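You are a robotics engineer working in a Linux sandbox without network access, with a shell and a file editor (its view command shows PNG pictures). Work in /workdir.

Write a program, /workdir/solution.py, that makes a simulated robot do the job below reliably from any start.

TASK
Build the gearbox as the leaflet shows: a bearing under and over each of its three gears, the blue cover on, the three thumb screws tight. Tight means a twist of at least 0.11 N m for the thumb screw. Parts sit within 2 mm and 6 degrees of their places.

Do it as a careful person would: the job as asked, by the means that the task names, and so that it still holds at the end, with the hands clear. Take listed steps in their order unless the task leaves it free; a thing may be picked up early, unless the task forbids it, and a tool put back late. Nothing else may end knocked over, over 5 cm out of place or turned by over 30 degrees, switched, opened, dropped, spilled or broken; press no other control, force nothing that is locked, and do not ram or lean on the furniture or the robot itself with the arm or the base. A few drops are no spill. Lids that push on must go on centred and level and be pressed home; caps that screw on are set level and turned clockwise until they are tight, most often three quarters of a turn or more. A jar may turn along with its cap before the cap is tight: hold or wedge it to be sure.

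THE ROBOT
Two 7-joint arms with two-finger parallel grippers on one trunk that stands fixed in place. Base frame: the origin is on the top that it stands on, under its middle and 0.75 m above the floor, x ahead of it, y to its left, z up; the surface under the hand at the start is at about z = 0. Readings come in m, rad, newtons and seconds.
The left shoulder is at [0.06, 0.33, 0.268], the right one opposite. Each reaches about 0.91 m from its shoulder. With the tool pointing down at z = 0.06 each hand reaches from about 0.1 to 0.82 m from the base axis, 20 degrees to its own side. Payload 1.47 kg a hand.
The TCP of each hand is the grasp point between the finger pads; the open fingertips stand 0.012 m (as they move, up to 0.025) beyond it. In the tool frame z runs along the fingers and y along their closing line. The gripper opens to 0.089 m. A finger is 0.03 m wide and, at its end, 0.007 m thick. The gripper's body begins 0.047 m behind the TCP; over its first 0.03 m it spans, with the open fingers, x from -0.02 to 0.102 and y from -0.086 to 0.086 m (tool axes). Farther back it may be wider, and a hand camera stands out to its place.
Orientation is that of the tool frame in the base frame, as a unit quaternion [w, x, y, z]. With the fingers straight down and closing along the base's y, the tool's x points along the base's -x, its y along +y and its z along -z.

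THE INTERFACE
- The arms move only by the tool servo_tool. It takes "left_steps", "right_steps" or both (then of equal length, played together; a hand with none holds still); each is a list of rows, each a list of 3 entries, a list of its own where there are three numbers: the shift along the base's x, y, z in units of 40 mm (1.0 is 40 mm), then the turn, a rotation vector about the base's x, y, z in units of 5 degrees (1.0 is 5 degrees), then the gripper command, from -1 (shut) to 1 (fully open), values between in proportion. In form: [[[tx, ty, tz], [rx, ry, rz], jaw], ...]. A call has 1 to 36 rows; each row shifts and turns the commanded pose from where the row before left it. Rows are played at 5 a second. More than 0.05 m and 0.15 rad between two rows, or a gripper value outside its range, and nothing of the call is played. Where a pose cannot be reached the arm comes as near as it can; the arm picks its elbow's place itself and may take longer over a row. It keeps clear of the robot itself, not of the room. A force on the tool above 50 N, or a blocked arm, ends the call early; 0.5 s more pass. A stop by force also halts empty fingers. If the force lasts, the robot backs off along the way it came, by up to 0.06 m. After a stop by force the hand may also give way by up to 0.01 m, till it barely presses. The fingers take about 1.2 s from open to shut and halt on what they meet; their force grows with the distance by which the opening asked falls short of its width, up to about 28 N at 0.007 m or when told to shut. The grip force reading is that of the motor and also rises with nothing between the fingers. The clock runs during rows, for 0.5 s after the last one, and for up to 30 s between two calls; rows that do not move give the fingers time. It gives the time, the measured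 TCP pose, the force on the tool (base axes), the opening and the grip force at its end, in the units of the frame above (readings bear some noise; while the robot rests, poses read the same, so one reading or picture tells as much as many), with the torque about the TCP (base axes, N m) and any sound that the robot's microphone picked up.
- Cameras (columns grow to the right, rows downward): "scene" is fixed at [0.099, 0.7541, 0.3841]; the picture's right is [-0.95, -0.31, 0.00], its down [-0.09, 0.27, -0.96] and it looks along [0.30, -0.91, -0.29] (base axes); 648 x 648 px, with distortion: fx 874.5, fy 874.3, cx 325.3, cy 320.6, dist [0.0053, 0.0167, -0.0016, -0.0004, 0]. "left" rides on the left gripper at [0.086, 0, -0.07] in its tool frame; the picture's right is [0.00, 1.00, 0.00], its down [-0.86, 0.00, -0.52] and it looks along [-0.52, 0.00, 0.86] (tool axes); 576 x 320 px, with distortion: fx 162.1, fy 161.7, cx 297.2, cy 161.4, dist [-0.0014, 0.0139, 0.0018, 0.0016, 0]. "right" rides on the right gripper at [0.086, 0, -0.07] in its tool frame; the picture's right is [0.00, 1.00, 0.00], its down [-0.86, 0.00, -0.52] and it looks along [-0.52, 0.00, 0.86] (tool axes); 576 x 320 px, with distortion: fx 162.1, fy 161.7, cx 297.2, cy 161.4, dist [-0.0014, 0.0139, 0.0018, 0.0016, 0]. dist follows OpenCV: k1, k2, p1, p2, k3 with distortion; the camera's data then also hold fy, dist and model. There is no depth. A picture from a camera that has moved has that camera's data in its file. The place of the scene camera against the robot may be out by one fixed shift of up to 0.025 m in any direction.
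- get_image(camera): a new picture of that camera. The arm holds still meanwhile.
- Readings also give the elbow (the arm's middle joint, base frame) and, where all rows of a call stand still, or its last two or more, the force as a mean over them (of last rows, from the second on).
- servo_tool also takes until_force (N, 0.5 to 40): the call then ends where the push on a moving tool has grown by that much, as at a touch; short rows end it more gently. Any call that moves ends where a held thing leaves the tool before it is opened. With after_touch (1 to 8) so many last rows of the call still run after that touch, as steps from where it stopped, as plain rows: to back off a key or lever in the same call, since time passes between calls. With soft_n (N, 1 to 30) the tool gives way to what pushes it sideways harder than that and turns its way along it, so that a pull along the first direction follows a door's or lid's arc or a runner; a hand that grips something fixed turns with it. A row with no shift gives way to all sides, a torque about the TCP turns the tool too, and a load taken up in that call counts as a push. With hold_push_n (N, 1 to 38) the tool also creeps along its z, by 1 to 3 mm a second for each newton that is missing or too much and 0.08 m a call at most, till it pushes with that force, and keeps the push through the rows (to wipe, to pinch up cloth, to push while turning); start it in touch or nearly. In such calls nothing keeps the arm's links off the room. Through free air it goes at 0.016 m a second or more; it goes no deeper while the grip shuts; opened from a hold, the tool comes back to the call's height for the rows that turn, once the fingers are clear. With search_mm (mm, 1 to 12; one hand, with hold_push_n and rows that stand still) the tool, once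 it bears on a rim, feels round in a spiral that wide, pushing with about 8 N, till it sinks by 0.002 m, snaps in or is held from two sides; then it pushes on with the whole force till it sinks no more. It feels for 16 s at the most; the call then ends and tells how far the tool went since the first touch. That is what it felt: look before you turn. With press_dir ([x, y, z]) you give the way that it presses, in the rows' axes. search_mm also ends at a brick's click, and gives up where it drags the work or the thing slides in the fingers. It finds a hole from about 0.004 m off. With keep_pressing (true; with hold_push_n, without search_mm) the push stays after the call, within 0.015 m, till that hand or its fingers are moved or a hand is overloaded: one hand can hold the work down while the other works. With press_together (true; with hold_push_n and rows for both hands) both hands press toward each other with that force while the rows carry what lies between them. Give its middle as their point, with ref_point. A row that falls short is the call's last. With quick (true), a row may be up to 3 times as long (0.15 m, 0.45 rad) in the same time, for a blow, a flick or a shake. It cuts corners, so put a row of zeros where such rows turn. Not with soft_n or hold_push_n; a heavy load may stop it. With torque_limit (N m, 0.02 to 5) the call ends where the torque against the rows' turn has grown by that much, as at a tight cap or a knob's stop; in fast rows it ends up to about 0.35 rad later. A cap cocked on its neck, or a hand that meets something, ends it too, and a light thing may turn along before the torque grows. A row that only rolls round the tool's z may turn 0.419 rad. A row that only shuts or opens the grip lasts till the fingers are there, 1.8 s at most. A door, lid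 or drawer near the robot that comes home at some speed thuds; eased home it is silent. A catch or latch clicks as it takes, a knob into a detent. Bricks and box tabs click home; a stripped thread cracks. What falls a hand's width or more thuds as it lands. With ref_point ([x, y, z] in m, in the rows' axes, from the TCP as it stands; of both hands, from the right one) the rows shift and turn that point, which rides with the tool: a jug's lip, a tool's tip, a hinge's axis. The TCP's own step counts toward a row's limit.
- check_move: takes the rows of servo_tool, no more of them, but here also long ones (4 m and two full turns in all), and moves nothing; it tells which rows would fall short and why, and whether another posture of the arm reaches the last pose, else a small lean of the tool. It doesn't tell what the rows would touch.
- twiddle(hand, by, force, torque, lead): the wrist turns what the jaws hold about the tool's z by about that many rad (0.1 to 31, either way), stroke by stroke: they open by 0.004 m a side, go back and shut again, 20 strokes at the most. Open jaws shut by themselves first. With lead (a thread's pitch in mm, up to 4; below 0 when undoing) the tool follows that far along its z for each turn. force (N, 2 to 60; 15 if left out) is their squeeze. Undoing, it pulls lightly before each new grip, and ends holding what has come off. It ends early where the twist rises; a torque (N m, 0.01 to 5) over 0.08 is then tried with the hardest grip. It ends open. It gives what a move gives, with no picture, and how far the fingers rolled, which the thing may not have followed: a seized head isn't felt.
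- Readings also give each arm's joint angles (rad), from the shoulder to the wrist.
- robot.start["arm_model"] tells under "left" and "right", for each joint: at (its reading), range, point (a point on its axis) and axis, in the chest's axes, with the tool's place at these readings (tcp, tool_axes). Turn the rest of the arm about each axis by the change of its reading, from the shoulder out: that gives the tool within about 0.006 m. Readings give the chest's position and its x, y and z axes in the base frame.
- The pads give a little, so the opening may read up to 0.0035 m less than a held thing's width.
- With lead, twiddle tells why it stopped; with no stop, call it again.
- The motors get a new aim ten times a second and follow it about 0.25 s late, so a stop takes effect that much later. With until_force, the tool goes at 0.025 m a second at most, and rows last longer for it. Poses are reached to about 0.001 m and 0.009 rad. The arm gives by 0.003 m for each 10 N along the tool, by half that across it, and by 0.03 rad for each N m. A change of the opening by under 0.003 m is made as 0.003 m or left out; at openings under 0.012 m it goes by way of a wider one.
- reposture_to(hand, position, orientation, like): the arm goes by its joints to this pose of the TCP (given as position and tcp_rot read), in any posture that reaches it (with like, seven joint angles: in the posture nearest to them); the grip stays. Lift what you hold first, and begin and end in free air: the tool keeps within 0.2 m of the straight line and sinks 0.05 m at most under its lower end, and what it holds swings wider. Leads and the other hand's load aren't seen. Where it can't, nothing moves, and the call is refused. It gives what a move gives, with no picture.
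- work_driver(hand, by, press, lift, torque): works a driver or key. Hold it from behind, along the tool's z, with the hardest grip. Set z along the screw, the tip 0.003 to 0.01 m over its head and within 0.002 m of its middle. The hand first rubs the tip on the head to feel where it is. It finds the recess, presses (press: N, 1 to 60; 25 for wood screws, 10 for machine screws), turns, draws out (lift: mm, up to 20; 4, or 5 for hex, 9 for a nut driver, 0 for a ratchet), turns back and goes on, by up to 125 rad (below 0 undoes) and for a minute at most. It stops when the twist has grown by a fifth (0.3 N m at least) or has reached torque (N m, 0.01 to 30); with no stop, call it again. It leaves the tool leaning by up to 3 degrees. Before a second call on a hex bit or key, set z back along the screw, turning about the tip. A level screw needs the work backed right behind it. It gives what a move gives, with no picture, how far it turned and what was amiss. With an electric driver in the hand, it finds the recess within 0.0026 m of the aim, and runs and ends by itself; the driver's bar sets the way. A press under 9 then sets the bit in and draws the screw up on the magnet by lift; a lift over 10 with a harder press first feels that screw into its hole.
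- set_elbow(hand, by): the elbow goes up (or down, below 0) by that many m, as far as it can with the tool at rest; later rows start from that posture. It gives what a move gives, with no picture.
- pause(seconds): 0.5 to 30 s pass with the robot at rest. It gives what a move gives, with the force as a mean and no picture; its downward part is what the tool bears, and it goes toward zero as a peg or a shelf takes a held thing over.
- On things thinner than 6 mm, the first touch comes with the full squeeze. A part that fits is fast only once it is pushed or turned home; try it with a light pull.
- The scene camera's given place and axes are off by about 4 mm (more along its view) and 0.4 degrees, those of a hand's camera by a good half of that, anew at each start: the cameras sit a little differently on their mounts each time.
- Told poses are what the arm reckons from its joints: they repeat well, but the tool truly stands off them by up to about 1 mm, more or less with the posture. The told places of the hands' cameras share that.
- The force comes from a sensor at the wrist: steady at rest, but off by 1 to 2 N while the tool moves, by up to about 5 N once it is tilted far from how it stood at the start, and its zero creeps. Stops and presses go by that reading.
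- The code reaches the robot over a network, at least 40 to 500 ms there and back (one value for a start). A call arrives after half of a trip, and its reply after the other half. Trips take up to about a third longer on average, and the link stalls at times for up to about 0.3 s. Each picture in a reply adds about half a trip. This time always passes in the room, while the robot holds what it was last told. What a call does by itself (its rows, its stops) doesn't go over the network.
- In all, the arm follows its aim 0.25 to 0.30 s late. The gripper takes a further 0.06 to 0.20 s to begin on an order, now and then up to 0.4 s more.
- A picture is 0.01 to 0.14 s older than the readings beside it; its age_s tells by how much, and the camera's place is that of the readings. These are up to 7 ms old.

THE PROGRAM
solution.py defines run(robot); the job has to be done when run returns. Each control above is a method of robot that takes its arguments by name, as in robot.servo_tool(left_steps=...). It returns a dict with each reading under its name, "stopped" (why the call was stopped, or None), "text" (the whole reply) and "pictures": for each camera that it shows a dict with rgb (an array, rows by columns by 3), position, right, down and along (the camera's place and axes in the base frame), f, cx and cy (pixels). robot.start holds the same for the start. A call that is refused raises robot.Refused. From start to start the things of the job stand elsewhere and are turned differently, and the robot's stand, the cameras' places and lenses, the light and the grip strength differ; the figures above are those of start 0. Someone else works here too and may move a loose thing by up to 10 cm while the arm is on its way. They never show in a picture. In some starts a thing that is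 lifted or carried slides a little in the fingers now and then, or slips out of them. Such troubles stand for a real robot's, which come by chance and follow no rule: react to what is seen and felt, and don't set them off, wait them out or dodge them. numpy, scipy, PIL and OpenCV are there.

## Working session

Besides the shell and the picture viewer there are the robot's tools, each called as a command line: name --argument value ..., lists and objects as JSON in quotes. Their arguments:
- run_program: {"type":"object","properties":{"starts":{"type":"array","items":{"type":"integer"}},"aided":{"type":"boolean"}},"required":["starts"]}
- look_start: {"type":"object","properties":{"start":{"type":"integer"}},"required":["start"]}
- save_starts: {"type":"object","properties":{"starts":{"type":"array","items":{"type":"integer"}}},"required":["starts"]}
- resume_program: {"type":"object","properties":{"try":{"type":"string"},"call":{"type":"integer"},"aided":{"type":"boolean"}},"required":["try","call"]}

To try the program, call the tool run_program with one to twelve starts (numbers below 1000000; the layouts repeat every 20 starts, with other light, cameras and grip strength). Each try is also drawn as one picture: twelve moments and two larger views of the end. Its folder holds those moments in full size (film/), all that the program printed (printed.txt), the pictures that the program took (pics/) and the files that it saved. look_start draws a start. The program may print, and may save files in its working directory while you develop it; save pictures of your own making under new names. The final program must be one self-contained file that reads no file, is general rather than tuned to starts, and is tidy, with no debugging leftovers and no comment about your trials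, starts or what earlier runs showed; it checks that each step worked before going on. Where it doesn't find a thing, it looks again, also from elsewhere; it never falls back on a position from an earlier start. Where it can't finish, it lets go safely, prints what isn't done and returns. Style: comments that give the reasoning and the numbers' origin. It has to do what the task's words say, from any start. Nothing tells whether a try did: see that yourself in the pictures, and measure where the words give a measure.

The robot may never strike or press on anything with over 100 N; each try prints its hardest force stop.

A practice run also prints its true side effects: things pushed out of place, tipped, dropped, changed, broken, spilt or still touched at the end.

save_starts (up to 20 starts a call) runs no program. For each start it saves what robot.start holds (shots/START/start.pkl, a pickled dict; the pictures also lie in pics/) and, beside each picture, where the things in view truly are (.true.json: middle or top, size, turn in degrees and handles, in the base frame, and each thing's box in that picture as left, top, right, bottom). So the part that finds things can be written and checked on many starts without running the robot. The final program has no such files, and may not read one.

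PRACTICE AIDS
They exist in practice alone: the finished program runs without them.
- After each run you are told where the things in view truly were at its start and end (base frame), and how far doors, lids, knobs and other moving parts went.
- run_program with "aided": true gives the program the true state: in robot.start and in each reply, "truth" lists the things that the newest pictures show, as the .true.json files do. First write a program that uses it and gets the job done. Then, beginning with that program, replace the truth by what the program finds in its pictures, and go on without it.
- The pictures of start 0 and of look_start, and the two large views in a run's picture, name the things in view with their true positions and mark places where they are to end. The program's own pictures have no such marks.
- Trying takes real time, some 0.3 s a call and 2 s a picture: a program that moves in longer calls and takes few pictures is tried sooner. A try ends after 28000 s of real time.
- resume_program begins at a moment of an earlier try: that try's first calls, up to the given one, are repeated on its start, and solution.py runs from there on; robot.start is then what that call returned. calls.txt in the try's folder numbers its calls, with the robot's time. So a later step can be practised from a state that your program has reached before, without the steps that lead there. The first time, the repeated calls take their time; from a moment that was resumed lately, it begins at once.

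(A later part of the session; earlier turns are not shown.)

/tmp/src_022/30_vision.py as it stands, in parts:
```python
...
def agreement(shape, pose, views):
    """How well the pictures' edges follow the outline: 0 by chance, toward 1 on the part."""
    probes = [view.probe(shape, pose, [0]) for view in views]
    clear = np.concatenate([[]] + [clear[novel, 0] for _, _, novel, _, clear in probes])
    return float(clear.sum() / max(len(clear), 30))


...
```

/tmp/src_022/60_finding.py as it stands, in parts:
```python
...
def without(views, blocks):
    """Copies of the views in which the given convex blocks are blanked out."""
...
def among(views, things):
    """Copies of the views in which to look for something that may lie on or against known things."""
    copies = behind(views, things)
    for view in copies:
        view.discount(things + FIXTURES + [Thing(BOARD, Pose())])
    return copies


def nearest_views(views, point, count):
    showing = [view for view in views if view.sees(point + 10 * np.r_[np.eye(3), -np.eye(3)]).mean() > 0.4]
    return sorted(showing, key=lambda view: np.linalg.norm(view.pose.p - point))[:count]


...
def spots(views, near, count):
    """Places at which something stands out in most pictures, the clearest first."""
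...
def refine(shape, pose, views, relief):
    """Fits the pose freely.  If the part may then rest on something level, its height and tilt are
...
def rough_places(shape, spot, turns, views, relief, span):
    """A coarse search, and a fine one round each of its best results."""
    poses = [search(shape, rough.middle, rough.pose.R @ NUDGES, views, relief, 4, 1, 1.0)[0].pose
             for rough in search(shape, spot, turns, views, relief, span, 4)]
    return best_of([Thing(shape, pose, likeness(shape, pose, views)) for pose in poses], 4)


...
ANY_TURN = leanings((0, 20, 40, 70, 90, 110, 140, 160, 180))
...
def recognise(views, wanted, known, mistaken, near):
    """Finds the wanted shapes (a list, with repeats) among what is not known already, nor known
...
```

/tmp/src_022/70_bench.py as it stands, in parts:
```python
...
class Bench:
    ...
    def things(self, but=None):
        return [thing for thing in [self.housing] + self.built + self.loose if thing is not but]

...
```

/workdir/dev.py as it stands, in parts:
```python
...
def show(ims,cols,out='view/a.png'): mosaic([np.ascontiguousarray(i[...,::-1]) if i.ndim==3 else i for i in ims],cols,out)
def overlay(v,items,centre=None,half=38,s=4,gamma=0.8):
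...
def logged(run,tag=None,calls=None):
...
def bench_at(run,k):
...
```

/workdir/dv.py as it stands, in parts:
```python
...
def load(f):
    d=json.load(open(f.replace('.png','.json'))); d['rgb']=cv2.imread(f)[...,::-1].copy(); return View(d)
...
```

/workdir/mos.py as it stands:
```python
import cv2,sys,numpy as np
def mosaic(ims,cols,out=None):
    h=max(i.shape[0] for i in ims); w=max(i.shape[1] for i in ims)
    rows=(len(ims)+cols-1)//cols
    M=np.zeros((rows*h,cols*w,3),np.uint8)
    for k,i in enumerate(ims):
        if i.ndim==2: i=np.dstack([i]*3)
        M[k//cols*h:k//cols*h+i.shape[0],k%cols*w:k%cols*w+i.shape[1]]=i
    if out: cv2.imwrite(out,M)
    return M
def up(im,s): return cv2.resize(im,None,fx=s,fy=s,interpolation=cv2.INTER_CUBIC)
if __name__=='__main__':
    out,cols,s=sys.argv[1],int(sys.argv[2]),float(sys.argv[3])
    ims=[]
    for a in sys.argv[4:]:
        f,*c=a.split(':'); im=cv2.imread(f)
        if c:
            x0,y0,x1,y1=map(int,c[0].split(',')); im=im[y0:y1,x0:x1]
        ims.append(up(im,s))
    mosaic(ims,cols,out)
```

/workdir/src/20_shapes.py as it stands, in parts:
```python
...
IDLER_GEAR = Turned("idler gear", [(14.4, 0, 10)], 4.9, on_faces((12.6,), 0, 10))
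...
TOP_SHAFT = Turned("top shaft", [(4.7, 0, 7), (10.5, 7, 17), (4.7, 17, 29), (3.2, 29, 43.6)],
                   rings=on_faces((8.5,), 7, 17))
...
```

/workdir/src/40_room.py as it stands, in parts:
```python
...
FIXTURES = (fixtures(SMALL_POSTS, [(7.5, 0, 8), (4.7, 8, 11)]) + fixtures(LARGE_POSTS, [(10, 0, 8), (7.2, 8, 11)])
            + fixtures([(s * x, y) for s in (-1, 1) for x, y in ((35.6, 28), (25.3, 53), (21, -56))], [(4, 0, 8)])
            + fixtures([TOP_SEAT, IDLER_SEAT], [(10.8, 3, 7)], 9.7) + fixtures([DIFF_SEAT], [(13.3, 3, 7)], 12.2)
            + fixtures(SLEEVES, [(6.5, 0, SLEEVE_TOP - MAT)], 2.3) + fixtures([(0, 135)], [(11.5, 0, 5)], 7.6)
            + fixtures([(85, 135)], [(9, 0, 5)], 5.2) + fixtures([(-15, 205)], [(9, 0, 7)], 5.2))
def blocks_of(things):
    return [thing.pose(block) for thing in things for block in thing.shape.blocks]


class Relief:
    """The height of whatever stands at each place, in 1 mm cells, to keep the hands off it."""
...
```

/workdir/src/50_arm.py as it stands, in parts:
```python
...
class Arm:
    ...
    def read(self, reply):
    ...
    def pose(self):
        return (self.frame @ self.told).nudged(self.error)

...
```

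run_program --starts '[100,118,119,110,112,113]' --aided true

```text
start 100: the program ran to its end; ended at 1517 s after 1071 calls; force stops 0; side effects: none; picture: runs/023_start100/film.png
truly, at the start (base frame, m): large bearing middle [0.265, 0.055, 0.028], turned -90.0 degrees; large bearing middle [0.265, 0.115, 0.028], turned -90.0 degrees; small bearing middle [0.265, -0.2, 0.028], turned -90.0 degrees; small bearing middle [0.265, -0.25, 0.028], turned -90.0 degrees; small bearing middle [0.325, -0.2, 0.028], turned -90.0 degrees; small bearing middle [0.325, -0.25, 0.028], turned -90.0 degrees; differential gear middle [0.188, -0.126, 0.018], turned 156.0 degrees; idler shaft middle [0.446, 0.173, 0.028], turned 145.0 degrees; idler gear middle [0.176, 0.089, 0.005], turned -77.0 degrees; top shaft middle [0.258, 0.207, 0.022], turned -151.0 degrees; gearbox cover middle [0.423, -0.217, 0.032], turned -5.0 degrees; thumb screw middle [0.302, 0.134, 0.024], turned -113.0 degrees; thumb screw middle [0.461, 0.137, 0.024], turned -77.0 degrees; thumb screw middle [0.465, 0.049, 0.024], turned 23.0 degrees; gearbox leaflet middle [0.617, -0.064, 0.133], turned -90.0 degrees; lower gearbox half middle [0.35, -0.069, 0.023], turned -90.0 degrees
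truly, at the end (base frame, m): large bearing middle [0.35, -0.047, 0.023], turned -90.0 degrees; large bearing middle [0.265, 0.115, 0.028], turned -90.0 degrees; small bearing middle [0.35, -0.086, 0.023], turned -75.0 degrees; small bearing middle [0.265, -0.25, 0.028], turned -90.0 degrees; small bearing middle [0.35, -0.11, 0.023], turned -75.0 degrees; small bearing middle [0.325, -0.25, 0.028], turned -90.0 degrees; differential gear middle [0.187, -0.126, 0.018], turned 156.0 degrees; idler shaft middle [0.39, 0.025, 0.021], turned 144.0 degrees; idler gear middle [0.176, 0.089, 0.005], turned -77.0 degrees; top shaft middle [0.258, 0.207, 0.022], turned -151.0 degrees; gearbox cover middle [0.423, -0.217, 0.032], turned -5.0 degrees; thumb screw middle [0.302, 0.134, 0.024], turned -113.0 degrees; thumb screw middle [0.461, 0.137, 0.024], turned -77.0 degrees; thumb screw middle [0.465, 0.049, 0.024], turned 23.0 degrees; gear grease tub middle [0.61, -0.62, 0.015], turned -85.0 degrees
Trying again: the idler shaft slipped out of the fingers
Giving up: the idler shaft could not be put in
Not in place: the idler shaft, the differential gear, the top shaft, the idler gear, the idler's upper bearing, the top shaft's upper bearing, the differential's upper bearing, the cover
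Not tight: 
calls 1071 sim 1516.7 wall 1711 cpu 308 {'servo_tool': 1145, 'get_image': 100, 'check_move': 44, 'reposture_to': 19}

start 118: the program ran to its end; ended at 2021 s after 1365 calls; force stops 0; side effects: none; picture: runs/023_start118/film.png
truly, at the start (base frame, m): large bearing middle [0.265, 0.155, 0.028], turned -90.0 degrees; large bearing middle [0.265, 0.215, 0.028], turned -90.0 degrees; small bearing middle [0.265, -0.1, 0.028], turned -90.0 degrees; small bearing middle [0.265, -0.15, 0.028], turned -90.0 degrees; small bearing middle [0.325, -0.1, 0.028], turned -90.0 degrees; small bearing middle [0.325, -0.15, 0.028], turned -90.0 degrees; differential gear middle [0.195, 0.029, 0.02], turned 175.0 degrees; idler shaft middle [0.169, -0.049, 0.012], turned -131.0 degrees; idler gear middle [0.199, 0.225, 0.013], turned 140.0 degrees; top shaft middle [0.416, -0.015, 0.038], turned -146.0 degrees; gearbox cover middle [0.412, -0.142, 0.032], turned 89.0 degrees; thumb screw middle [0.407, 0.149, 0.024], turned 169.0 degrees; thumb screw middle [0.385, 0.292, 0.015], turned 79.0 degrees; thumb screw middle [0.315, 0.181, 0.024], turned -89.0 degrees; gearbox leaflet middle [0.618, -0.027, 0.133], turned -90.0 degrees; lower gearbox half middle [0.35, 0.031, 0.023], turned -90.0 degrees
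truly, at the end (base frame, m): large bearing middle [0.265, 0.215, 0.028], turned -90.0 degrees; small bearing middle [0.35, 0.014, 0.023], turned -90.0 degrees; small bearing middle [0.265, -0.15, 0.028], turned -90.0 degrees; small bearing middle [0.351, -0.01, 0.023], turned -90.0 degrees; small bearing middle [0.325, -0.15, 0.028], turned -90.0 degrees; differential gear middle [0.35, 0.054, 0.036], turned 66.0 degrees; idler shaft middle [0.35, 0.014, 0.031], turned 126.0 degrees; idler gear middle [0.199, 0.225, 0.013], turned 140.0 degrees; top shaft middle [0.351, -0.01, 0.042], turned -146.0 degrees; gearbox cover middle [0.412, -0.142, 0.032], turned 89.0 degrees; thumb screw middle [0.407, 0.149, 0.024], turned 169.0 degrees; thumb screw middle [0.385, 0.293, 0.015], turned 84.0 degrees; thumb screw middle [0.315, 0.181, 0.024], turned -89.0 degrees; gear grease tub middle [0.61, -0.52, 0.015], turned -85.0 degrees; copper grease tub middle [0.595, -0.585, 0.015], turned -100.0 degrees
Trying again: the idler shaft slipped out of the fingers
Trying again: the differential gear slipped out of the fingers
Trying again: the top shaft slipped out of the fingers
Giving up: no idler gear is to be found
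Not in place: the idler gear, the idler's upper bearing, the top shaft's upper bearing, the differential's upper bearing, the cover
Not tight: 
calls 1365 sim 2021.3 wall 2011 cpu 491 {'servo_tool': 1032, 'get_image': 173, 'check_move': 209, 'reposture_to': 62}

start 119: the program ran to its end; ended at 1250 s after 1010 calls; force stops 0; side effects: none; picture: runs/023_start119/film.png
truly, at the start (base frame, m): large bearing middle [0.265, 0.055, 0.028], turned -90.0 degrees; large bearing middle [0.265, 0.115, 0.028], turned -90.0 degrees; small bearing middle [0.265, -0.2, 0.028], turned -90.0 degrees; small bearing middle [0.265, -0.25, 0.028], turned -90.0 degrees; small bearing middle [0.325, -0.2, 0.028], turned -90.0 degrees; small bearing middle [0.325, -0.25, 0.028], turned -90.0 degrees; differential gear middle [0.347, 0.22, 0.017], turned 43.0 degrees; idler shaft middle [0.216, -0.005, 0.028], turned -101.0 degrees; idler gear middle [0.239, 0.178, 0.021], turned -176.0 degrees; top shaft middle [0.225, -0.165, 0.038], turned -173.0 degrees; gearbox cover middle [0.422, -0.239, 0.032], turned -90.0 degrees; thumb screw middle [0.202, 0.089, 0.024], turned 84.0 degrees; thumb screw middle [0.325, 0.023, 0.024], turned 129.0 degrees; thumb screw middle [0.384, 0.034, 0.024], turned 12.0 degrees; lower gearbox half middle [0.35, -0.069, 0.023], turned -90.0 degrees; gearbox parts board middle [0.35, -0.075, 0.015], turned -90.0 degrees
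truly, at the end (base frame, m): large bearing middle [0.35, -0.047, 0.04], turned -90.0 degrees; small bearing middle [0.35, -0.11, 0.039], turned -75.0 degrees; small bearing middle [0.35, -0.11, 0.022], turned -75.0 degrees; small bearing middle [0.35, -0.086, 0.04], turned -60.0 degrees; differential gear middle [0.35, -0.047, 0.036], turned 18.0 degrees; idler shaft middle [0.35, -0.086, 0.031], turned -83.0 degrees; idler gear middle [0.35, -0.086, 0.031], turned 154.0 degrees; top shaft middle [0.35, -0.11, 0.042], turned -160.0 degrees; gearbox cover middle [0.351, -0.068, 0.045], turned -90.0 degrees; thumb screw middle [0.202, 0.089, 0.024], turned 90.0 degrees; thumb screw middle [0.325, 0.023, 0.024], turned 129.0 degrees; thumb screw middle [0.384, 0.034, 0.024], turned 12.0 degrees; gear grease tub middle [0.61, -0.62, 0.015], turned -85.0 degrees
Trying again: the idler shaft slipped out of the fingers
Trying again: the differential gear slipped out of the fingers
Trying again: the top shaft slipped out of the fingers
Trying again: the cover slipped out of the fingers
The gearbox is built, and its three screws are tight.
calls 1010 sim 1250.4 wall 1296 cpu 114 {'servo_tool': 905, 'get_image': 104, 'check_move': 67, 'reposture_to': 30}

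start 110: the program ran to its end; ended at 1227 s after 949 calls; force stops 0; side effects: none; picture: runs/023_start110/film.png
truly, at the start (base frame, m): large bearing middle [0.265, 0.055, 0.028], turned -90.0 degrees; large bearing middle [0.265, 0.115, 0.028], turned -90.0 degrees; small bearing middle [0.265, -0.2, 0.028], turned -90.0 degrees; small bearing middle [0.265, -0.25, 0.028], turned -90.0 degrees; small bearing middle [0.325, -0.2, 0.028], turned -90.0 degrees; small bearing middle [0.325, -0.25, 0.028], turned -90.0 degrees; differential gear middle [0.171, 0.11, 0.017], turned -105.0 degrees; idler shaft middle [0.369, 0.125, 0.028], turned -105.0 degrees; idler gear middle [0.457, 0.178, 0.021], turned -112.0 degrees; top shaft middle [0.327, 0.212, 0.022], turned 19.0 degrees; gearbox cover middle [0.422, -0.239, 0.032], turned -90.0 degrees; thumb screw middle [0.251, 0.212, 0.008], turned -40.0 degrees; thumb screw middle [0.412, -0.102, 0.024], turned -113.0 degrees; thumb screw middle [0.432, 0.02, 0.024], turned -73.0 degrees; lower gearbox half middle [0.35, -0.069, 0.023], turned -90.0 degrees; gearbox parts board middle [0.35, -0.075, 0.015], turned -90.0 degrees
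truly, at the end (base frame, m): large bearing middle [0.265, 0.115, 0.028], turned -90.0 degrees; small bearing middle [0.351, -0.086, 0.023], turned -59.0 degrees; small bearing middle [0.265, -0.25, 0.028], turned -90.0 degrees; small bearing middle [0.35, -0.111, 0.023], turned -76.0 degrees; small bearing middle [0.325, -0.25, 0.028], turned -90.0 degrees; differential gear middle [0.35, -0.047, 0.036], turned -142.0 degrees; idler shaft middle [0.351, -0.086, 0.031], turned -144.0 degrees; idler gear middle [0.457, 0.178, 0.021], turned -112.0 degrees; top shaft middle [0.378, 0.264, 0.008], turned -65.0 degrees; gearbox cover middle [0.422, -0.239, 0.032], turned -90.0 degrees; thumb screw middle [0.251, 0.212, 0.008], turned -40.0 degrees; thumb screw middle [0.411, -0.102, 0.024], turned 174.0 degrees; thumb screw middle [0.431, 0.02, 0.024], turned -145.0 degrees; gear grease tub middle [0.61, -0.62, 0.015], turned -85.0 degrees
Trying again: the idler shaft slipped out of the fingers
Trying again: the differential gear slipped out of the fingers
Trying again: the top shaft slipped out of the fingers
Giving up: no top shaft is to be found
Not in place: the top shaft, the idler gear, the idler's upper bearing, the top shaft's upper bearing, the differential's upper bearing, the cover
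Not tight: 
calls 949 sim 1227.3 wall 1378 cpu 310 {'servo_tool': 805, 'get_image': 94, 'check_move': 92, 'reposture_to': 41}

start 112: the program ran to its end; ended at 1472 s after 1061 calls; force stops 0; side effects: none; picture: runs/023_start112/film.png
truly, at the start (base frame, m): large bearing middle [0.265, 0.105, 0.028], turned -90.0 degrees; large bearing middle [0.265, 0.165, 0.028], turned -90.0 degrees; small bearing middle [0.265, -0.15, 0.028], turned -90.0 degrees; small bearing middle [0.265, -0.2, 0.028], turned -90.0 degrees; small bearing middle [0.325, -0.15, 0.028], turned -90.0 degrees; small bearing middle [0.325, -0.2, 0.028], turned -90.0 degrees; differential gear middle [0.196, 0.092, 0.02], turned 104.0 degrees; idler shaft middle [0.216, -0.035, 0.028], turned -134.0 degrees; idler gear middle [0.195, 0.206, 0.005], turned -148.0 degrees; top shaft middle [0.454, 0.266, 0.022], turned 39.0 degrees; gearbox cover middle [0.422, -0.189, 0.032], turned -90.0 degrees; thumb screw middle [0.186, -0.123, 0.008], turned -64.0 degrees; thumb screw middle [0.303, 0.134, 0.024], turned -72.0 degrees; thumb screw middle [0.439, 0.2, 0.024], turned 62.0 degrees; gearbox leaflet middle [0.608, -0.019, 0.133], turned -89.0 degrees; lower gearbox half middle [0.35, -0.019, 0.023], turned -90.0 degrees
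truly, at the end (base frame, m): large bearing middle [0.35, 0.003, 0.023], turned -120.0 degrees; large bearing middle [0.265, 0.165, 0.028], turned -90.0 degrees; small bearing middle [0.35, -0.036, 0.023], turned -90.0 degrees; small bearing middle [0.265, -0.2, 0.028], turned -90.0 degrees; small bearing middle [0.35, -0.06, 0.023], turned -75.0 degrees; small bearing middle [0.325, -0.2, 0.028], turned -90.0 degrees; differential gear middle [0.195, 0.092, 0.02], turned 104.0 degrees; idler shaft middle [0.431, 0.055, 0.021], turned -118.0 degrees; idler gear middle [0.195, 0.206, 0.005], turned -148.0 degrees; top shaft middle [0.454, 0.266, 0.022], turned 39.0 degrees; gearbox cover middle [0.422, -0.189, 0.032], turned -90.0 degrees; thumb screw middle [0.186, -0.123, 0.008], turned -64.0 degrees; thumb screw middle [0.304, 0.134, 0.024], turned -72.0 degrees; thumb screw middle [0.439, 0.2, 0.024], turned 62.0 degrees; gear grease tub middle [0.61, -0.57, 0.015], turned -85.0 degrees; copper grease tub middle [0.595, -0.635, 0.015], turned -100.0 degrees
Trying again: the idler shaft slipped out of the fingers
Giving up: the idler shaft could not be put in
Not in place: the idler shaft, the differential gear, the top shaft, the idler gear, the idler's upper bearing, the top shaft's upper bearing, the differential's upper bearing, the cover
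Not tight: 
calls 1061 sim 1471.6 wall 1645 cpu 330 {'servo_tool': 1084, 'get_image': 99, 'check_move': 45, 'reposture_to': 17}

start 113: the program ran to its end; ended at 1458 s after 1159 calls; force stops 0; side effects: none; picture: runs/023_start113/film.png
truly, at the start (base frame, m): large bearing middle [0.215, 0.105, 0.028], turned -90.0 degrees; large bearing middle [0.215, 0.165, 0.028], turned -90.0 degrees; small bearing middle [0.215, -0.15, 0.028], turned -90.0 degrees; small bearing middle [0.215, -0.2, 0.028], turned -90.0 degrees; small bearing middle [0.275, -0.15, 0.028], turned -90.0 degrees; small bearing middle [0.275, -0.2, 0.028], turned -90.0 degrees; differential gear middle [0.378, 0.222, 0.033], turned 158.0 degrees; idler shaft middle [0.167, 0.059, 0.028], turned 159.0 degrees; idler gear middle [0.27, 0.205, 0.021], turned 7.0 degrees; top shaft middle [0.313, 0.085, 0.038], turned -171.0 degrees; gearbox cover middle [0.372, -0.189, 0.032], turned -90.0 degrees; thumb screw middle [0.11, -0.119, 0.008], turned -50.0 degrees; thumb screw middle [0.319, 0.159, 0.024], turned -65.0 degrees; thumb screw middle [0.28, 0.163, 0.024], turned 159.0 degrees; gearbox leaflet middle [0.569, 0.01, 0.133], turned -94.0 degrees; lower gearbox half middle [0.3, -0.019, 0.023], turned -90.0 degrees
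truly, at the end (base frame, m): large bearing middle [0.301, 0.003, 0.04], turned -106.0 degrees; small bearing middle [0.3, -0.06, 0.039], turned -76.0 degrees; small bearing middle [0.301, -0.036, 0.04], turned -76.0 degrees; differential gear middle [0.301, 0.003, 0.036], turned 129.0 degrees; idler shaft middle [0.3, -0.036, 0.031], turned -148.0 degrees; idler gear middle [0.3, -0.036, 0.031], turned -8.0 degrees; top shaft middle [0.3, -0.059, 0.042], turned -11.0 degrees; gearbox cover middle [0.301, -0.019, 0.045], turned -90.0 degrees; thumb screw middle [0.11, -0.119, 0.008], turned -50.0 degrees; thumb screw middle [0.318, 0.158, 0.024], turned -139.0 degrees; thumb screw middle [0.28, 0.164, 0.024], turned 86.0 degrees; gear grease tub middle [0.56, -0.57, 0.015], turned -85.0 degrees; copper grease tub middle [0.545, -0.635, 0.015], turned -100.0 degrees; thin shock oil bottle middle [0.645, -0.515, 0.051], turned -115.0 degrees; medium shock oil bottle middle [0.636, -0.567, 0.051], turned -90.0 degrees
Trying again: the idler shaft slipped out of the fingers
Trying again: the differential gear slipped out of the fingers
Trying again: the top shaft slipped out of the fingers
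Trying again: the cover slipped out of the fingers
The gearbox is built, and its three screws are tight.
calls 1159 sim 1457.8 wall 1646 cpu 142 {'servo_tool': 1192, 'get_image': 113, 'check_move': 80, 'reposture_to': 46}
```

```bash
cd /workdir && for s in 100 112; do awk '/checkpoint 3/{f=1} f' runs/023_start$s/trace.txt | grep -v "seated\|found" | cut -c1-190 | sed -n '8,24p'; echo; done; grep -n "stock\|MISSING\|idler gear" runs/023_start118/trace.txt | cut -c1-170 | head -30; awk '/checkpoint 5/{f=1} f' runs/023_start110/trace.txt | cut -c1-170 | head -30
```

```text
#392 t469 stock [ 96.13 247.8  103.66] 1 [377, 392] 
      idler shaft [ 82.96 294.96   4.55] [-0.22  0.98 -0.  ] 0.62
#428 t505 examined idler shaft [ 82.94 295.27   4.55] [-0.26  0.97  0.  ] 0.73 True moved 0.32 [422, 425, 428]
#428 t505 no plan idler shaft 0 0
#434 t521 plan idler shaft left 6.98 0 pick [0. 0.]/-165 place [0. 0.]/180 33.7 23.7 [ 0.    0.   22.39]
#436 t523 take idler shaft [-0.81 -0.01  0.  ] 0.87 0.73 True
#439 t528 gripped 24.0 [ 0.23  0.33 -0.08] [0.1, 0.3, 0.0]
#455 t549 examined idler shaft [ 41.18 220.61  20.55] [-0.06  1.   -0.  ] 0.57 True moved 1.71 [449, 452, 455]
#455 t549 no plan idler shaft 0 0
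#459 t564 plan idler shaft left 6.29 0 pick [0. 0.]/-176 place [0. 0.]/180 33.7 23.7 [ 0.    0.   22.39]
#461 t566 take idler shaft [-0.23 -0.6   0.  ] 0.6 0.57 True
#467 t574 gripped 24.0 [ 0.01  0.67 -0.08] [0.1, -0.3, 0.0]
#485 t595 examined idler shaft [ 37.7  179.71  20.63] [0.1 1.  0. ] 0.62 True moved 1.99 [479, 482, 485]
#485 t595 no plan idler shaft 0 0
#489 t609 plan idler shaft left 6.52 0 pick [0. 0.]/174 place [0. 0.]/180 33.7 23.7 [ 0.    0.   22.39]
#491 t612 take idler shaft [-0.98  0.27  0.  ] 0.67 0.62 True
#495 t617 gripped 24.3 [0.01 0.02 0.04] [0.0, -0.2, 0.3]

#374 t436 stock [-54.99  -4.16 110.96] 1 [359, 374] 
      idler shaft [-116.34  -21.59   20.54] [-0.22 -0.97  0.  ] 0.54
#405 t468 examined idler shaft [-113.93  -21.79   20.55] [-0.19 -0.98 -0.  ] 0.51 True moved 2.42 [395, 402, 405]
#405 t468 no plan idler shaft 0 0
#413 t487 plan idler shaft right 8.36 0 pick [0. 0.]/169 place [0. 0.]/-150 33.7 23.7 [10.    0.   22.39]
#415 t490 take idler shaft [ 0.38 -0.66  0.  ] 0.52 0.51 True
#419 t495 gripped 24.1 [0.03 0.25 0.33] [0.1, 0.3, 0.4]
#435 t517 examined idler shaft [-42.56  99.41  20.54] [-0.47  0.88 -0.  ] 0.58 True moved 2.77 [429, 432, 435]
#435 t517 no plan idler shaft 0 0
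#439 t531 plan idler shaft right 6.06 0 pick [0. 0.]/-152 place [0. 0.]/-150 33.7 23.7 [ 0.    0.   22.39]
#441 t534 take idler shaft [-0.91 -0.5   0.  ] 0.56 0.58 True
#447 t541 gripped 24.1 [ 0.13  0.77 -0.17] [-0.1, 0.1, 0.4]
#463 t561 examined idler shaft [39.67 99.75 20.55] [-0.49  0.87 -0.  ] 0.57 True moved 0.53 [457, 460, 463]
#463 t561 no plan idler shaft 0 0
#469 t577 plan idler shaft right 6.17 0 pick [0. 0.]/-151 place [0. 0.]/-150 33.7 23.7 [ 0.    0.   22.39]
#471 t579 take idler shaft [-0.58  0.03  0.  ] 0.63 0.57 True
#475 t584 gripped 24.1 [ 0.21 -0.28  0.43] [0.1, 0.1, 0.4]

6:#146 t195 stock None 14 [37, 146] 
15:#160 t243 MISSING ['idler gear']
17:#252 t343 stock None 1 [168, 252]
18:#346 t476 stock None 1 [263, 346]
19:#466 t629 stock None 1 [357, 445]
65:#671 t949 stock [-181.21  -73.89  103.26] 2 [652, 671] 
96:#821 t1199 seated idler gear [-0.22 -0.04  0.01] 0.24
97:#830 t1212 seated idler gear [-0.16 -0.18 -0.21] 0.24
98:#852 t1237 stock [-133.69    1.5   115.96] 2 [833, 852] 
123:#953 t1410 seated idler gear [0.06 0.24 0.3 ] 0.29
124:#962 t1423 seated idler gear [0.41 0.03 0.21] 0.25
125:#980 t1444 stock [  0.38 -35.13 123.76] 2 [965, 980] 
141:#1052 t1571 stock [  0.38 -35.13 123.76] 1 [1037, 1052]
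142:#1144 t1695 stock None 1 [1061, 1144]
143:#1240 t1830 stock None 1 [1157, 1240]
144:#1358 t1981 stock None 1 [1251, 1338]
#569 t736 === checkpoint 5
#578 t747 examined top shaft [-22.89 287.03  21.8 ] [ 0. -0.  1.] 0.69 True moved 0.28 [572, 575, 578]
#578 t747 found the top shaft [-22.89 287.03  21.8 ] [ 0. -0.  1.] 0.69
#583 t752 plan top shaft right 0.75 0 pick [0. 0.]/-60 place [0. 0.]/-89 19.6 9.6 [ 0.   0.  15.3]
#585 t754 take top shaft [-0.27  0.07  0.  ] 0.72 0.69 True
#588 t760 gripped 9.2 [ 0.07  0.23 -0.54] [-0.9, 0.5, 1.3]
#590 t764 INJECT top shaft [-22.92 286.86 109.77] 2 21
#591 t766 SETBACK the top shaft slipped out of the fingers [-22.82 287.16 109.06]
#597 t773 seated top shaft [-0.53 -0.95  0.46] 0.08
#606 t784 seated top shaft [-0.53 -0.94  0.05] 0.1
#624 t802 stock [-22.82 287.16 109.06] 1 [609, 624] 
      top shaft [-48.56 269.76  13.69] [-0.8  -0.53  0.28] 0.42
#633 t831 examined top shaft [-47.74 266.75  13.16] [-0.82 -0.52  0.25] -0.31 False moved 3.16 [627, 630, 633]
#633 t831 stock [-22.82 287.16 109.06] 1 [609, 624]
#728 t945 stock None 1 [644, 728]
#824 t1063 stock None 1 [741, 824]
#942 t1187 stock None 1 [835, 921]
```

```bash
cd /workdir && cat > /tmp/v.py <<'EOF'
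exec(open("/workdir/dev.py").read())
ims=[]
for run,calls,name,p in (('023_start118',range(37,147),'idler gear',(-151,200,13)),('023_start110',range(644,729),'top shaft',(28,339,8))):
    L=pickle.load(open(f'runs/{run}/log.pkl','rb'))['truth']
    print([t for c in calls if c in L for t in L[c] if t['name']==name][-1])
    vs=nearest_views(logged(run,calls=calls),np.array(p,float),5)
    print([(v.call,v.registered,round(np.linalg.norm(v.pose.p-p))) for v in vs])
    ims+=[overlay(v,[],np.array(p,float),25,5) for v in vs[:4]]
show(ims,4)
EOF
python3 /tmp/v.py
```

```text
{'name': 'idler gear', 'centre': [0.199, 0.225, 0.013], 'size': [0.027, 0.027, 0.01], 'yaw': 140.0, 'tilt': 43, 'foot_top_z': [-0.004, 0.029]}
[(65, True, 189), (68, True, 198), (71, True, 235), (115, True, 260), (118, True, 266)]
{'name': 'top shaft', 'centre': [0.378, 0.264, 0.008], 'size': [0.019, 0.019, 0.044], 'yaw': -65.0, 'tilt': 104, 'foot_top_z': [-0.01, 0.026]}
[(697, False, 190), (700, True, 213), (703, True, 262), (676, True, 267), (679, True, 284)]
```

View /workdir/view/a.png

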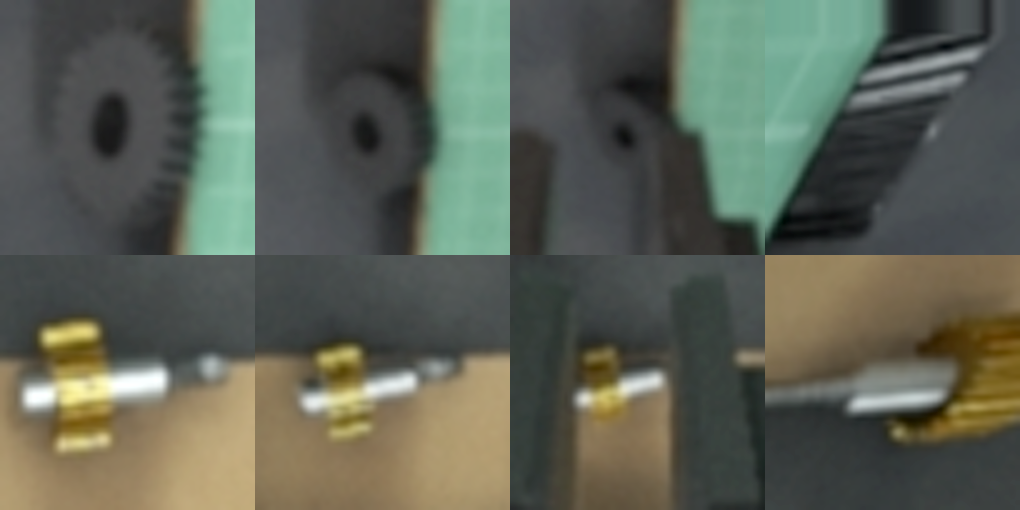

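```bash
cd /workdir && cat > /tmp/v.py <<'EOF'
exec(open("/workdir/dev.py").read())
ims=[]
for run,k,sets,shape,p in (('023_start118',0,((37,147),(168,253),(263,347),(357,446),(652,672)),IDLER_GEAR,(-151,200,13)),('023_start110',5,((644,729),(741,825),(835,922)),TOP_SHAFT,(28,339,8))):
    b=bench_at(run,k); b.loose=[t for t in b.loose if t.shape is not shape]; p=np.array(p,float); known=b.things(); relief=Relief(known)
    for a,z in sets:
        views=logged(run,calls=range(a,z))
        for op in (True,False):
            clear=without(among(views,known),blocks_of(FIXTURES+known) if op else [])
            S=spots(clear,None,28); d=[np.linalg.norm((s-p)[:2]) for s in S]; i=int(np.argmin(d))
            close=nearest_views(clear,p,6)
            r=rough_places(shape,S[i] if d[i]<20 else p,ANY_TURN,close,relief,14)[0]; f=refine(shape,r.pose,close,relief)
            print(run,a,op,'spot',i,'of',len(S),round(d[i]),'rough',r.middle,round(r.score,2),'fine',f.middle,round(f.tilt),round(f.score,2),round(agreement(shape,f.pose,close),2),[round(agreement(shape,f.pose,[v]),2) for v in close],[int(v.registered) for v in close])
        if a==sets[0][0]: ims+=[overlay(v,[(shape,f.pose)],p,25,5) for v in close[:4]]
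show(ims,4)
EOF
python3 /tmp/v.py
```

```text
023_start118 37 True spot 2 of 28 4 rough [-151.   200.    13.8] 0.4 fine [-151.34  199.65   11.75] 45 0.44 0.44 [0.48, 0.56, 0.49, 0.7, -0.0, 0.1] [1, 1, 1, 1, 1, 1]
023_start118 37 False spot 14 of 28 4 rough [-151.   200.    13.8] 0.4 fine [-151.34  199.65   11.75] 45 0.44 0.44 [0.48, 0.56, 0.49, 0.7, -0.0, 0.1] [1, 1, 1, 1, 1, 1]
023_start118 168 True spot 0 of 28 5 rough [-151.    200.     13.09] 0.41 fine [-151.4   199.59   11.82] 44 0.44 0.44 [0.47, 0.48, 0.52, 0.71, 0.2, 0.24] [1, 1, 1, 1, 1, 1]
023_start118 168 False spot 10 of 28 5 rough [-151.    200.     13.09] 0.41 fine [-151.4   199.59   11.82] 44 0.44 0.44 [0.47, 0.48, 0.52, 0.71, 0.2, 0.24] [1, 1, 1, 1, 1, 1]
023_start118 263 True spot 3 of 28 6 rough [-156.   201.    15.1] 0.24 fine [-156.11  200.95   14.94] 65 0.04 0.25 [0.41, 0.2, 0.27, 0.23, 0.39, 0.07] [1, 1, 1, 1, 1, 1]
023_start118 263 False spot 20 of 28 6 rough [-156.   201.    15.1] 0.24 fine [-156.11  200.95   14.94] 65 0.04 0.25 [0.41, 0.2, 0.27, 0.23, 0.39, 0.07] [1, 1, 1, 1, 1, 1]
023_start118 357 True spot 0 of 28 3 rough [-152.    199.     13.09] 0.36 fine [-151.54  200.02   12.2 ] 41 0.37 0.37 [0.72, 0.18, 0.18, 0.4, 0.44] [1, 1, 1, 1, 1]
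023_start118 357 False spot 8 of 28 3 rough [-152.    199.     13.09] 0.36 fine [-151.54  200.02   12.2 ] 41 0.37 0.37 [0.72, 0.18, 0.18, 0.4, 0.44] [1, 1, 1, 1, 1]
023_start118 652 True spot 3 of 28 32 rough [-151.    199.     13.09] 0.45 fine [-151.7   200.04   11.9 ] 42 0.46 0.46 [0.53, 0.56, 0.31] [1, 1, 1]
023_start118 652 False spot 27 of 28 32 rough [-151.    199.     13.09] 0.45 fine [-151.7   200.04   11.9 ] 42 0.46 0.46 [0.53, 0.56, 0.31] [1, 1, 1]
023_start110 644 True spot 0 of 28 12 rough [ 29.   338.     9.03] 0.35 fine [ 28.71 338.32   8.82] 105 0.37 0.37 [0.35, 0.29, 0.4, 0.47, 0.4, 0.33] [0, 1, 1, 1, 1, 1]
023_start110 644 False spot 0 of 28 12 rough [ 29.   338.     9.03] 0.35 fine [ 28.71 338.32   8.82] 105 0.37 0.37 [0.35, 0.29, 0.4, 0.47, 0.4, 0.33] [0, 1, 1, 1, 1, 1]
023_start110 741 True spot 0 of 28 10 rough [ 36.   340.    11.21] 0.06 fine [ 38.09 340.86   8.59] 83 0.02 0.24 [0.08, 0.13, 0.31, 0.36, 0.33, 0.19] [0, 1, 1, 1, 1, 1]
023_start110 741 False spot 0 of 28 10 rough [ 36.   340.    11.21] 0.06 fine [ 38.09 340.86   8.59] 83 0.02 0.24 [0.08, 0.13, 0.31, 0.36, 0.33, 0.19] [0, 1, 1, 1, 1, 1]
023_start110 835 True spot 0 of 28 12 rough [ 29.   340.    10.27] 0.35 fine [ 28.5  338.34   8.82] 105 0.35 0.35 [0.34, 0.35, 0.26, 0.49] [1, 0, 1, 1]
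023_start110 835 False spot 0 of 28 12 rough [ 29.   340.    10.27] 0.35 fine [ 28.5  338.34   8.82] 105 0.35 0.35 [0.34, 0.35, 0.26, 0.49] [1, 0, 1, 1]
```

View /workdir/view/a.png

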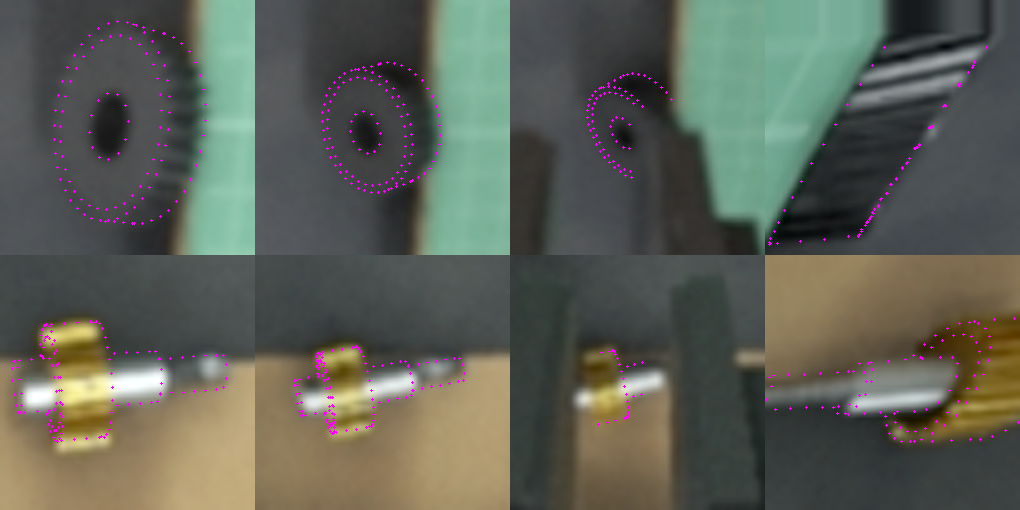

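```bash
cd /workdir && for r in 023_start118 023_start119 023_start113 022_start104; do echo $r; awk '/checkpoint 5/{f=1} /checkpoint 6/{f=0} f' runs/$r/trace.txt | grep -E "top shaft|gripped|SETB" | grep -v "found\|seated\|load" | cut -c1-165; done; cat > /tmp/v.py <<'EOF'
exec(open("/workdir/dev.py").read())
b=bench_at('023_start118',0); views=logged('023_start118',calls=range(168,253))
_r=refine
def refine(*a):
    t=_r(*a); print(t.middle,round(t.tilt),round(t.score,3)); return t
print([(t.middle,t.score) for t in recognise(views,[IDLER_GEAR],b.things(),[],None)])
EOF
python3 /tmp/v.py
```

```text
023_start118
#920 t1364 examined top shaft [ 65.97 -39.99  37.8 ] [0. 0. 1.] 0.65 True moved 0.17 [914, 917, 920]
#925 t1370 plan top shaft left 0.04 0 pick [0. 0.]/90 place [0. 0.]/90 19.6 9.6 [ 0.   0.  15.3]
#927 t1372 take top shaft [-0.15 -0.32  0.  ] 0.67 0.65 True
#929 t1378 gripped 9.3 [-0.01  0.02  0.76] [0.5, 0.2, 0.4]
#931 t1382 INJECT top shaft [ 32.23 -38.54 117.48] 3 10
#932 t1385 SETBACK the top shaft slipped out of the fingers [  0.38 -35.13 123.76]
      top shaft [ 66.7  -41.31  37.8 ] [-0. -0.  1.] 0.72
#1007 t1507 examined top shaft [ 66.64 -41.31  37.8 ] [-0. -0.  1.] 0.67 True moved 0.06 [1001, 1004, 1007]
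#1012 t1513 plan top shaft left 0.04 0 pick [0. 0.]/90 place [0. 0.]/90 19.6 9.6 [ 0.   0.  15.3]
#1014 t1516 take top shaft [ 0.01 -0.18  0.  ] 0.67 0.67 True
#1017 t1523 gripped 9.3 [-0.2   0.28 -0.74] [0.6, -0.1, 0.3]
023_start119
#574 t716 examined top shaft [-125.16  -89.94   37.8 ] [ 0. -0.  1.] 0.66 True moved 0.23 [568, 571, 574]
#579 t721 plan top shaft left 0.0 0 pick [0. 0.]/75 place [0. 0.]/90 19.6 9.6 [ 0.   0.  15.3]
#581 t723 take top shaft [-0.11 -0.39  0.  ] 0.68 0.66 True
#587 t733 gripped 9.7 [-0.25  0.22  0.06] [0.6, -0.2, -0.1]
#589 t736 INJECT top shaft [-92.58 -79.27 113.93] 3 12
#590 t738 SETBACK the top shaft slipped out of the fingers [-60.61 -66.99 117.46]
      top shaft [-123.84  -90.56   37.8 ] [ 0. -0.  1.] 0.7
#650 t803 examined top shaft [-123.76  -90.51   37.8 ] [ 0. -0.  1.] 0.67 True moved 0.1 [644, 647, 650]
#656 t809 plan top shaft left 0.0 0 pick [0. 0.]/75 place [0. 0.]/90 19.6 9.6 [ 0.   0.  15.3]
#658 t812 take top shaft [-0.15 -0.3   0.  ] 0.67 0.67 True
#661 t818 gripped 9.7 [ 0.29 -0.14  0.36] [0.8, -0.4, -0.1]
023_start113
#664 t820 examined top shaft [ 13.01 110.01  37.8 ] [ 0. -0.  1.] 0.66 True moved 0.07 [658, 661, 664]
#669 t826 plan top shaft left 0.0 0 pick [0. 0.]/105 place [0. 0.]/90 19.6 9.6 [ 0.   0.  15.3]
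#671 t828 take top shaft [-0.12  0.32  0.  ] 0.59 0.66 True
#677 t837 gripped 9.5 [ 0.3  -0.01  0.56] [-0.4, -0.9, 1.6]
#679 t841 INJECT top shaft [  6.85  -4.64 121.94] 6 13
#680 t843 SETBACK the top shaft slipped out of the fingers [ -0.57 -33.86 124.96]
      top shaft [87.08 53.35 26.47] [ 0.8   0.59 -0.  ] 0.48
#722 t904 examined top shaft [87.75 53.72 26.47] [0.79 0.61 0.  ] 0.47 True moved 0.77 [716, 719, 722]
#749 t931 examined top shaft [87.56 54.01 26.48] [ 0.77  0.64 -0.  ] 0.46 True moved 0.35 [743, 746, 749]
#759 t944 plan top shaft left 7.83 1 pick [-38.  28.]/33 place [45. -0.]/90 16.4 6.4 [-12.     0.    22.15]
#761 t945 take top shaft [0.86 0.41 0.  ] 0.42 0.46 True
#765 t952 gripped 5.7 [-0.14  0.01 -0.15] [-0.6, 0.5, 0.1]
#781 t977 examined top shaft [80.51 61.03 37.8 ] [-0. -0.  1.] 0.65 True moved 1.19 [775, 778, 781]
#785 t981 plan top shaft left 0.01 0 pick [0. 0.]/105 place [0. 0.]/90 19.6 9.6 [ 0.   0.  15.3]
#787 t983 take top shaft [0.16 0.25 0.  ] 0.62 0.65 True
#793 t992 gripped 9.5 [ 0.56 -0.49 -0.94] [-0.3, 0.5, 0.3]
022_start104
#481 t663 examined top shaft [122.07 277.96  21.8 ] [ 0. -0.  1.] 0.68 True moved 0.25 [475, 478, 481]
#485 t667 plan top shaft left 0.04 0 pick [0. 0.]/135 place [0. 0.]/90 19.6 9.6 [ 0.   0.  15.3]
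#487 t669 take top shaft [-0.06 -0.22  0.  ] 0.68 0.68 True
#493 t680 gripped 9.7 [-0.28  0.67 -0.44] [0.5, -0.1, -0.1]
#495 t687 INJECT top shaft [  0.84 -34.69  86.3 ] 19 21
#496 t689 SETBACK the top shaft slipped out of the fingers [  1.22 -34.43  87.16]
      top shaft [ 20.62 -53.51  33.61] [ 0.6  -0.66 -0.45] 0.67
#655 t890 examined top shaft [ 22.03 -52.56  31.39] [ 0.67 -0.58 -0.47] 0.49 True moved 2.79 [649, 652, 655]
#655 t890 no plan top shaft 0 0
#655 t890 no plan top shaft 0 0
#660 t900 plan top shaft right 11.15 0 pick [-1. -2.]/139 place [-2. -1.]/120 29.0 19 [-7.    0.   19.46]
#662 t903 take top shaft [ 0.37 -0.04  0.  ] 0.57 0.49 True
#669 t914 gripped 19.1 [ 0.29 -0.76  0.28] [0.7, -0.5, 0.6]
#685 t936 examined top shaft [ 60.54 -78.69  24.86] [ 0.47 -0.84 -0.26] 0.47 True moved 2.16 [679, 682, 685]
#685 t936 no plan top shaft 0 0
#685 t936 no plan top shaft 0 0
#691 t949 plan top shaft right 10.89 0 pick [0. 0.]/119 place [0. 0.]/120 29.0 19 [-7.    0.   16.96]
#693 t952 take top shaft [ 0.45 -1.33  0.  ] 0.45 0.47 True
#700 t963 gripped 19.1 [ 0.03 -0.28  0.19] [0.9, -0.3, 0.4]
#716 t984 examined top shaft [100.32 -79.8   24.86] [ 0.45 -0.85 -0.26] 0.46 True moved 0.81 [710, 713, 716]
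#716 t984 no plan top shaft 0 0
#716 t984 no plan top shaft 0 0
#721 t995 plan top shaft right 10.89 0 pick [0. 0.]/-62 place [0. 0.]/-60 29.0 19 [-7.    0.   16.96]
#723 t997 take top shaft [-0.48 -0.12  0.  ] 0.53 0.46 True
#726 t1004 gripped 19.1 [-0.13 -0.05 -0.08] [0.8, -0.4, 0.6]
#742 t1025 examined top shaft [100.35 -39.3   24.86] [ 0.54 -0.8  -0.26] 0.44 True moved 0.86 [736, 739, 742]
#742 t1025 no plan top shaft 0 0
#742 t1025 no plan top shaft 0 0
#748 t1039 plan top shaft right 10.92 0 pick [0. 0.]/-56 place [0. 0.]/-60 29.0 19 [-7.    0.   16.96]
#750 t1042 take top shaft [-1.55  1.41  0.  ] 0.48 0.44 True
#756 t1052 gripped 19.1 [-0.16 -0.43  0.02] [0.7, -0.6, 0.3]
#772 t1073 examined top shaft [100.27   0.36  24.86] [ 0.5  -0.83 -0.26] 0.44 True moved 0.74 [766, 769, 772]
#772 t1073 no plan top shaft 0 0
#772 t1073 no plan top shaft 0 0
#779 t1088 plan top shaft right 10.9 0 pick [0. 0.]/-59 place [0. 0.]/-60 29.0 19 [-7.    0.   16.96]
#781 t1090 take top shaft [0.17 0.21 0.  ] 0.54 0.44 True
#788 t1101 gripped 19.1 [ 0.31 -0.49 -0.18] [0.9, -0.8, 0.4]
#806 t1125 examined top shaft [99.84 41.28 24.86] [ 0.49 -0.83 -0.26] 0.43 True moved 0.57 [800, 803, 806]
#806 t1125 no plan top shaft 0 0
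#806 t1125 no plan top shaft 0 0
#812 t1138 plan top shaft right 10.89 0 pick [0. 0.]/-59 place [0. 0.]/-60 29.0 19 [-7.    0.   16.96]
#814 t1141 take top shaft [0.07 0.23 0.  ] 0.54 0.43 True
#817 t1147 gripped 19.1 [-0.21  0.11  0.72] [1.1, -0.4, 0.7]
#833 t1168 examined top shaft [100.23  79.69  24.86] [ 0.49 -0.83 -0.26] 0.42 True moved 0.23 [827, 830, 833]
#833 t1168 no plan top shaft 0 0
#833 t1168 no plan top shaft 0 0
#838 t1179 plan top shaft right 10.9 0 pick [0. 0.]/121 place [0. 0.]/120 29.0 19 [-7.    0.   16.96]
#840 t1182 take top shaft [ 0.84 -1.43  0.  ] 0.41 0.42 True
#846 t1192 gripped 19.1 [ 0.35  0.47 -0.41] [0.5, -1.1, 0.5]
#862 t1213 examined top shaft [60.83 79.97 24.86] [ 0.48 -0.84 -0.26] 0.46 True moved 0.2 [856, 859, 862]
#862 t1213 no plan top shaft 0 0
#862 t1213 no plan top shaft 0 0
#869 t1228 plan top shaft right 11.32 0 pick [0. 0.]/120 place [0. 0.]/120 29.0 19 [-7.    0.   16.96]
#871 t1230 take top shaft [ 0.86 -0.76  0.  ] 0.42 0.46 True
#876 t1239 gripped 18.9 [ 0.07 -0.29 -0.11] [0.3, -0.7, 0.4]
#892 t1262 examined top shaft [ 60.23 180.42  24.86] [ 0.49 -0.83 -0.26] 0.46 True moved 0.2 [886, 889, 892]
#892 t1262 no plan top shaft 0 0
#892 t1262 no plan top shaft 0 0
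#899 t1278 plan top shaft right 11.23 0 pick [13.  8.]/121 place [13.  8.]/120 29.0 19 [ 7.    0.   16.96]
#901 t1280 take top shaft [ 0.77 -1.74  0.  ] 0.44 0.46 True
#908 t1292 gripped 18.9 [-0.93 -0.15 -0.49] [0.2, -1.4, 0.7]
#924 t1313 examined top shaft [ 60.21 220.01  24.86] [ 0.49 -0.83 -0.26] 0.46 True moved 0.36 [918, 921, 924]
#924 t1313 no plan top shaft 0 0
#924 t1313 no plan top shaft 0 0
#929 t1323 plan top shaft right 11.47 0 pick [13.  8.]/-59 place [15. -0.]/-90 29.0 19 [-7.    0.   16.96]
#931 t1326 take top shaft [0.07 0.31 0.  ] 0.43 0.46 True
#936 t1335 gripped 18.9 [ 0.23 -0.11 -0.39] [0.5, -1.5, 0.8]
#952 t1358 examined top shaft [100.29 221.19  24.86] [ 0.   -0.96 -0.26] 0.49 True moved 0.82 [946, 949, 952]
#952 t1358 no plan top shaft 0 0
#960 t1372 plan top shaft right 6.22 0 pick [60.  0.]/-90 place [-23. -39.]/-30 16.4 6.4 [-12.     0.    22.15]
#962 t1374 take top shaft [-0.24 -0.26  0.  ] 0.39 0.49 True
#970 t1386 gripped 5.7 [ 0.02  0.03 -0.92] [-0.2, -1.4, 1.1]
#990 t1417 examined top shaft [101.06 179.28  37.8 ] [-0. -0.  1.] 0.66 True moved 1.6 [984, 987, 990]
#996 t1424 plan top shaft right 0.25 0 pick [0. 0.]/-75 place [0. 0.]/-90 19.6 9.6 [ 0.   0.  15.3]
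#998 t1427 take top shaft [0.24 0.1  0.  ] 0.67 0.66 True
#1004 t1437 gripped 9.7 [-0.02 -0.53 -1.05] [0.6, -1.5, 0.5]
#1006 t1443 INJECT top shaft [  0.84 -34.69 111.11] 12 16
#1007 t1445 SETBACK the top shaft slipped out of the fingers [  1.1  -35.25  97.96]
[-151.41  198.98   11.16] 44 0.319
[ -91.52 -169.18   29.94] 48 0.079
[-106.19   15.84   43.9 ] 48 -0.03
[-137.84  176.43   35.29] 85 -0.025
[-151.41  198.98   11.16] 44 0.319
[ -91.52 -169.18   29.94] 48 0.079
[-106.19   15.84   43.9 ] 48 -0.03
[-137.84  176.43   35.29] 85 -0.025
[ 70.41 -43.99  27.86] 12 0.072
[-151.41  198.98   11.16] 44 0.319
[-158.53   18.16   48.18] 68 0.194
[-158.11   18.15   48.87] 64 0.187
[-151.41  198.98   11.16] 44 0.319
[ -91.52 -169.18   29.94] 48 0.079
[-106.19   15.84   43.9 ] 48 -0.03
[-137.84  176.43   35.29] 85 -0.025
[ 65.65 -34.84  21.  ] 0 0.128
[ 70.41 -43.99  27.86] 12 0.072
[-151.41  198.98   11.16] 44 0.319
[ -22.98 -176.07   21.85] 20 0.138
[]
```

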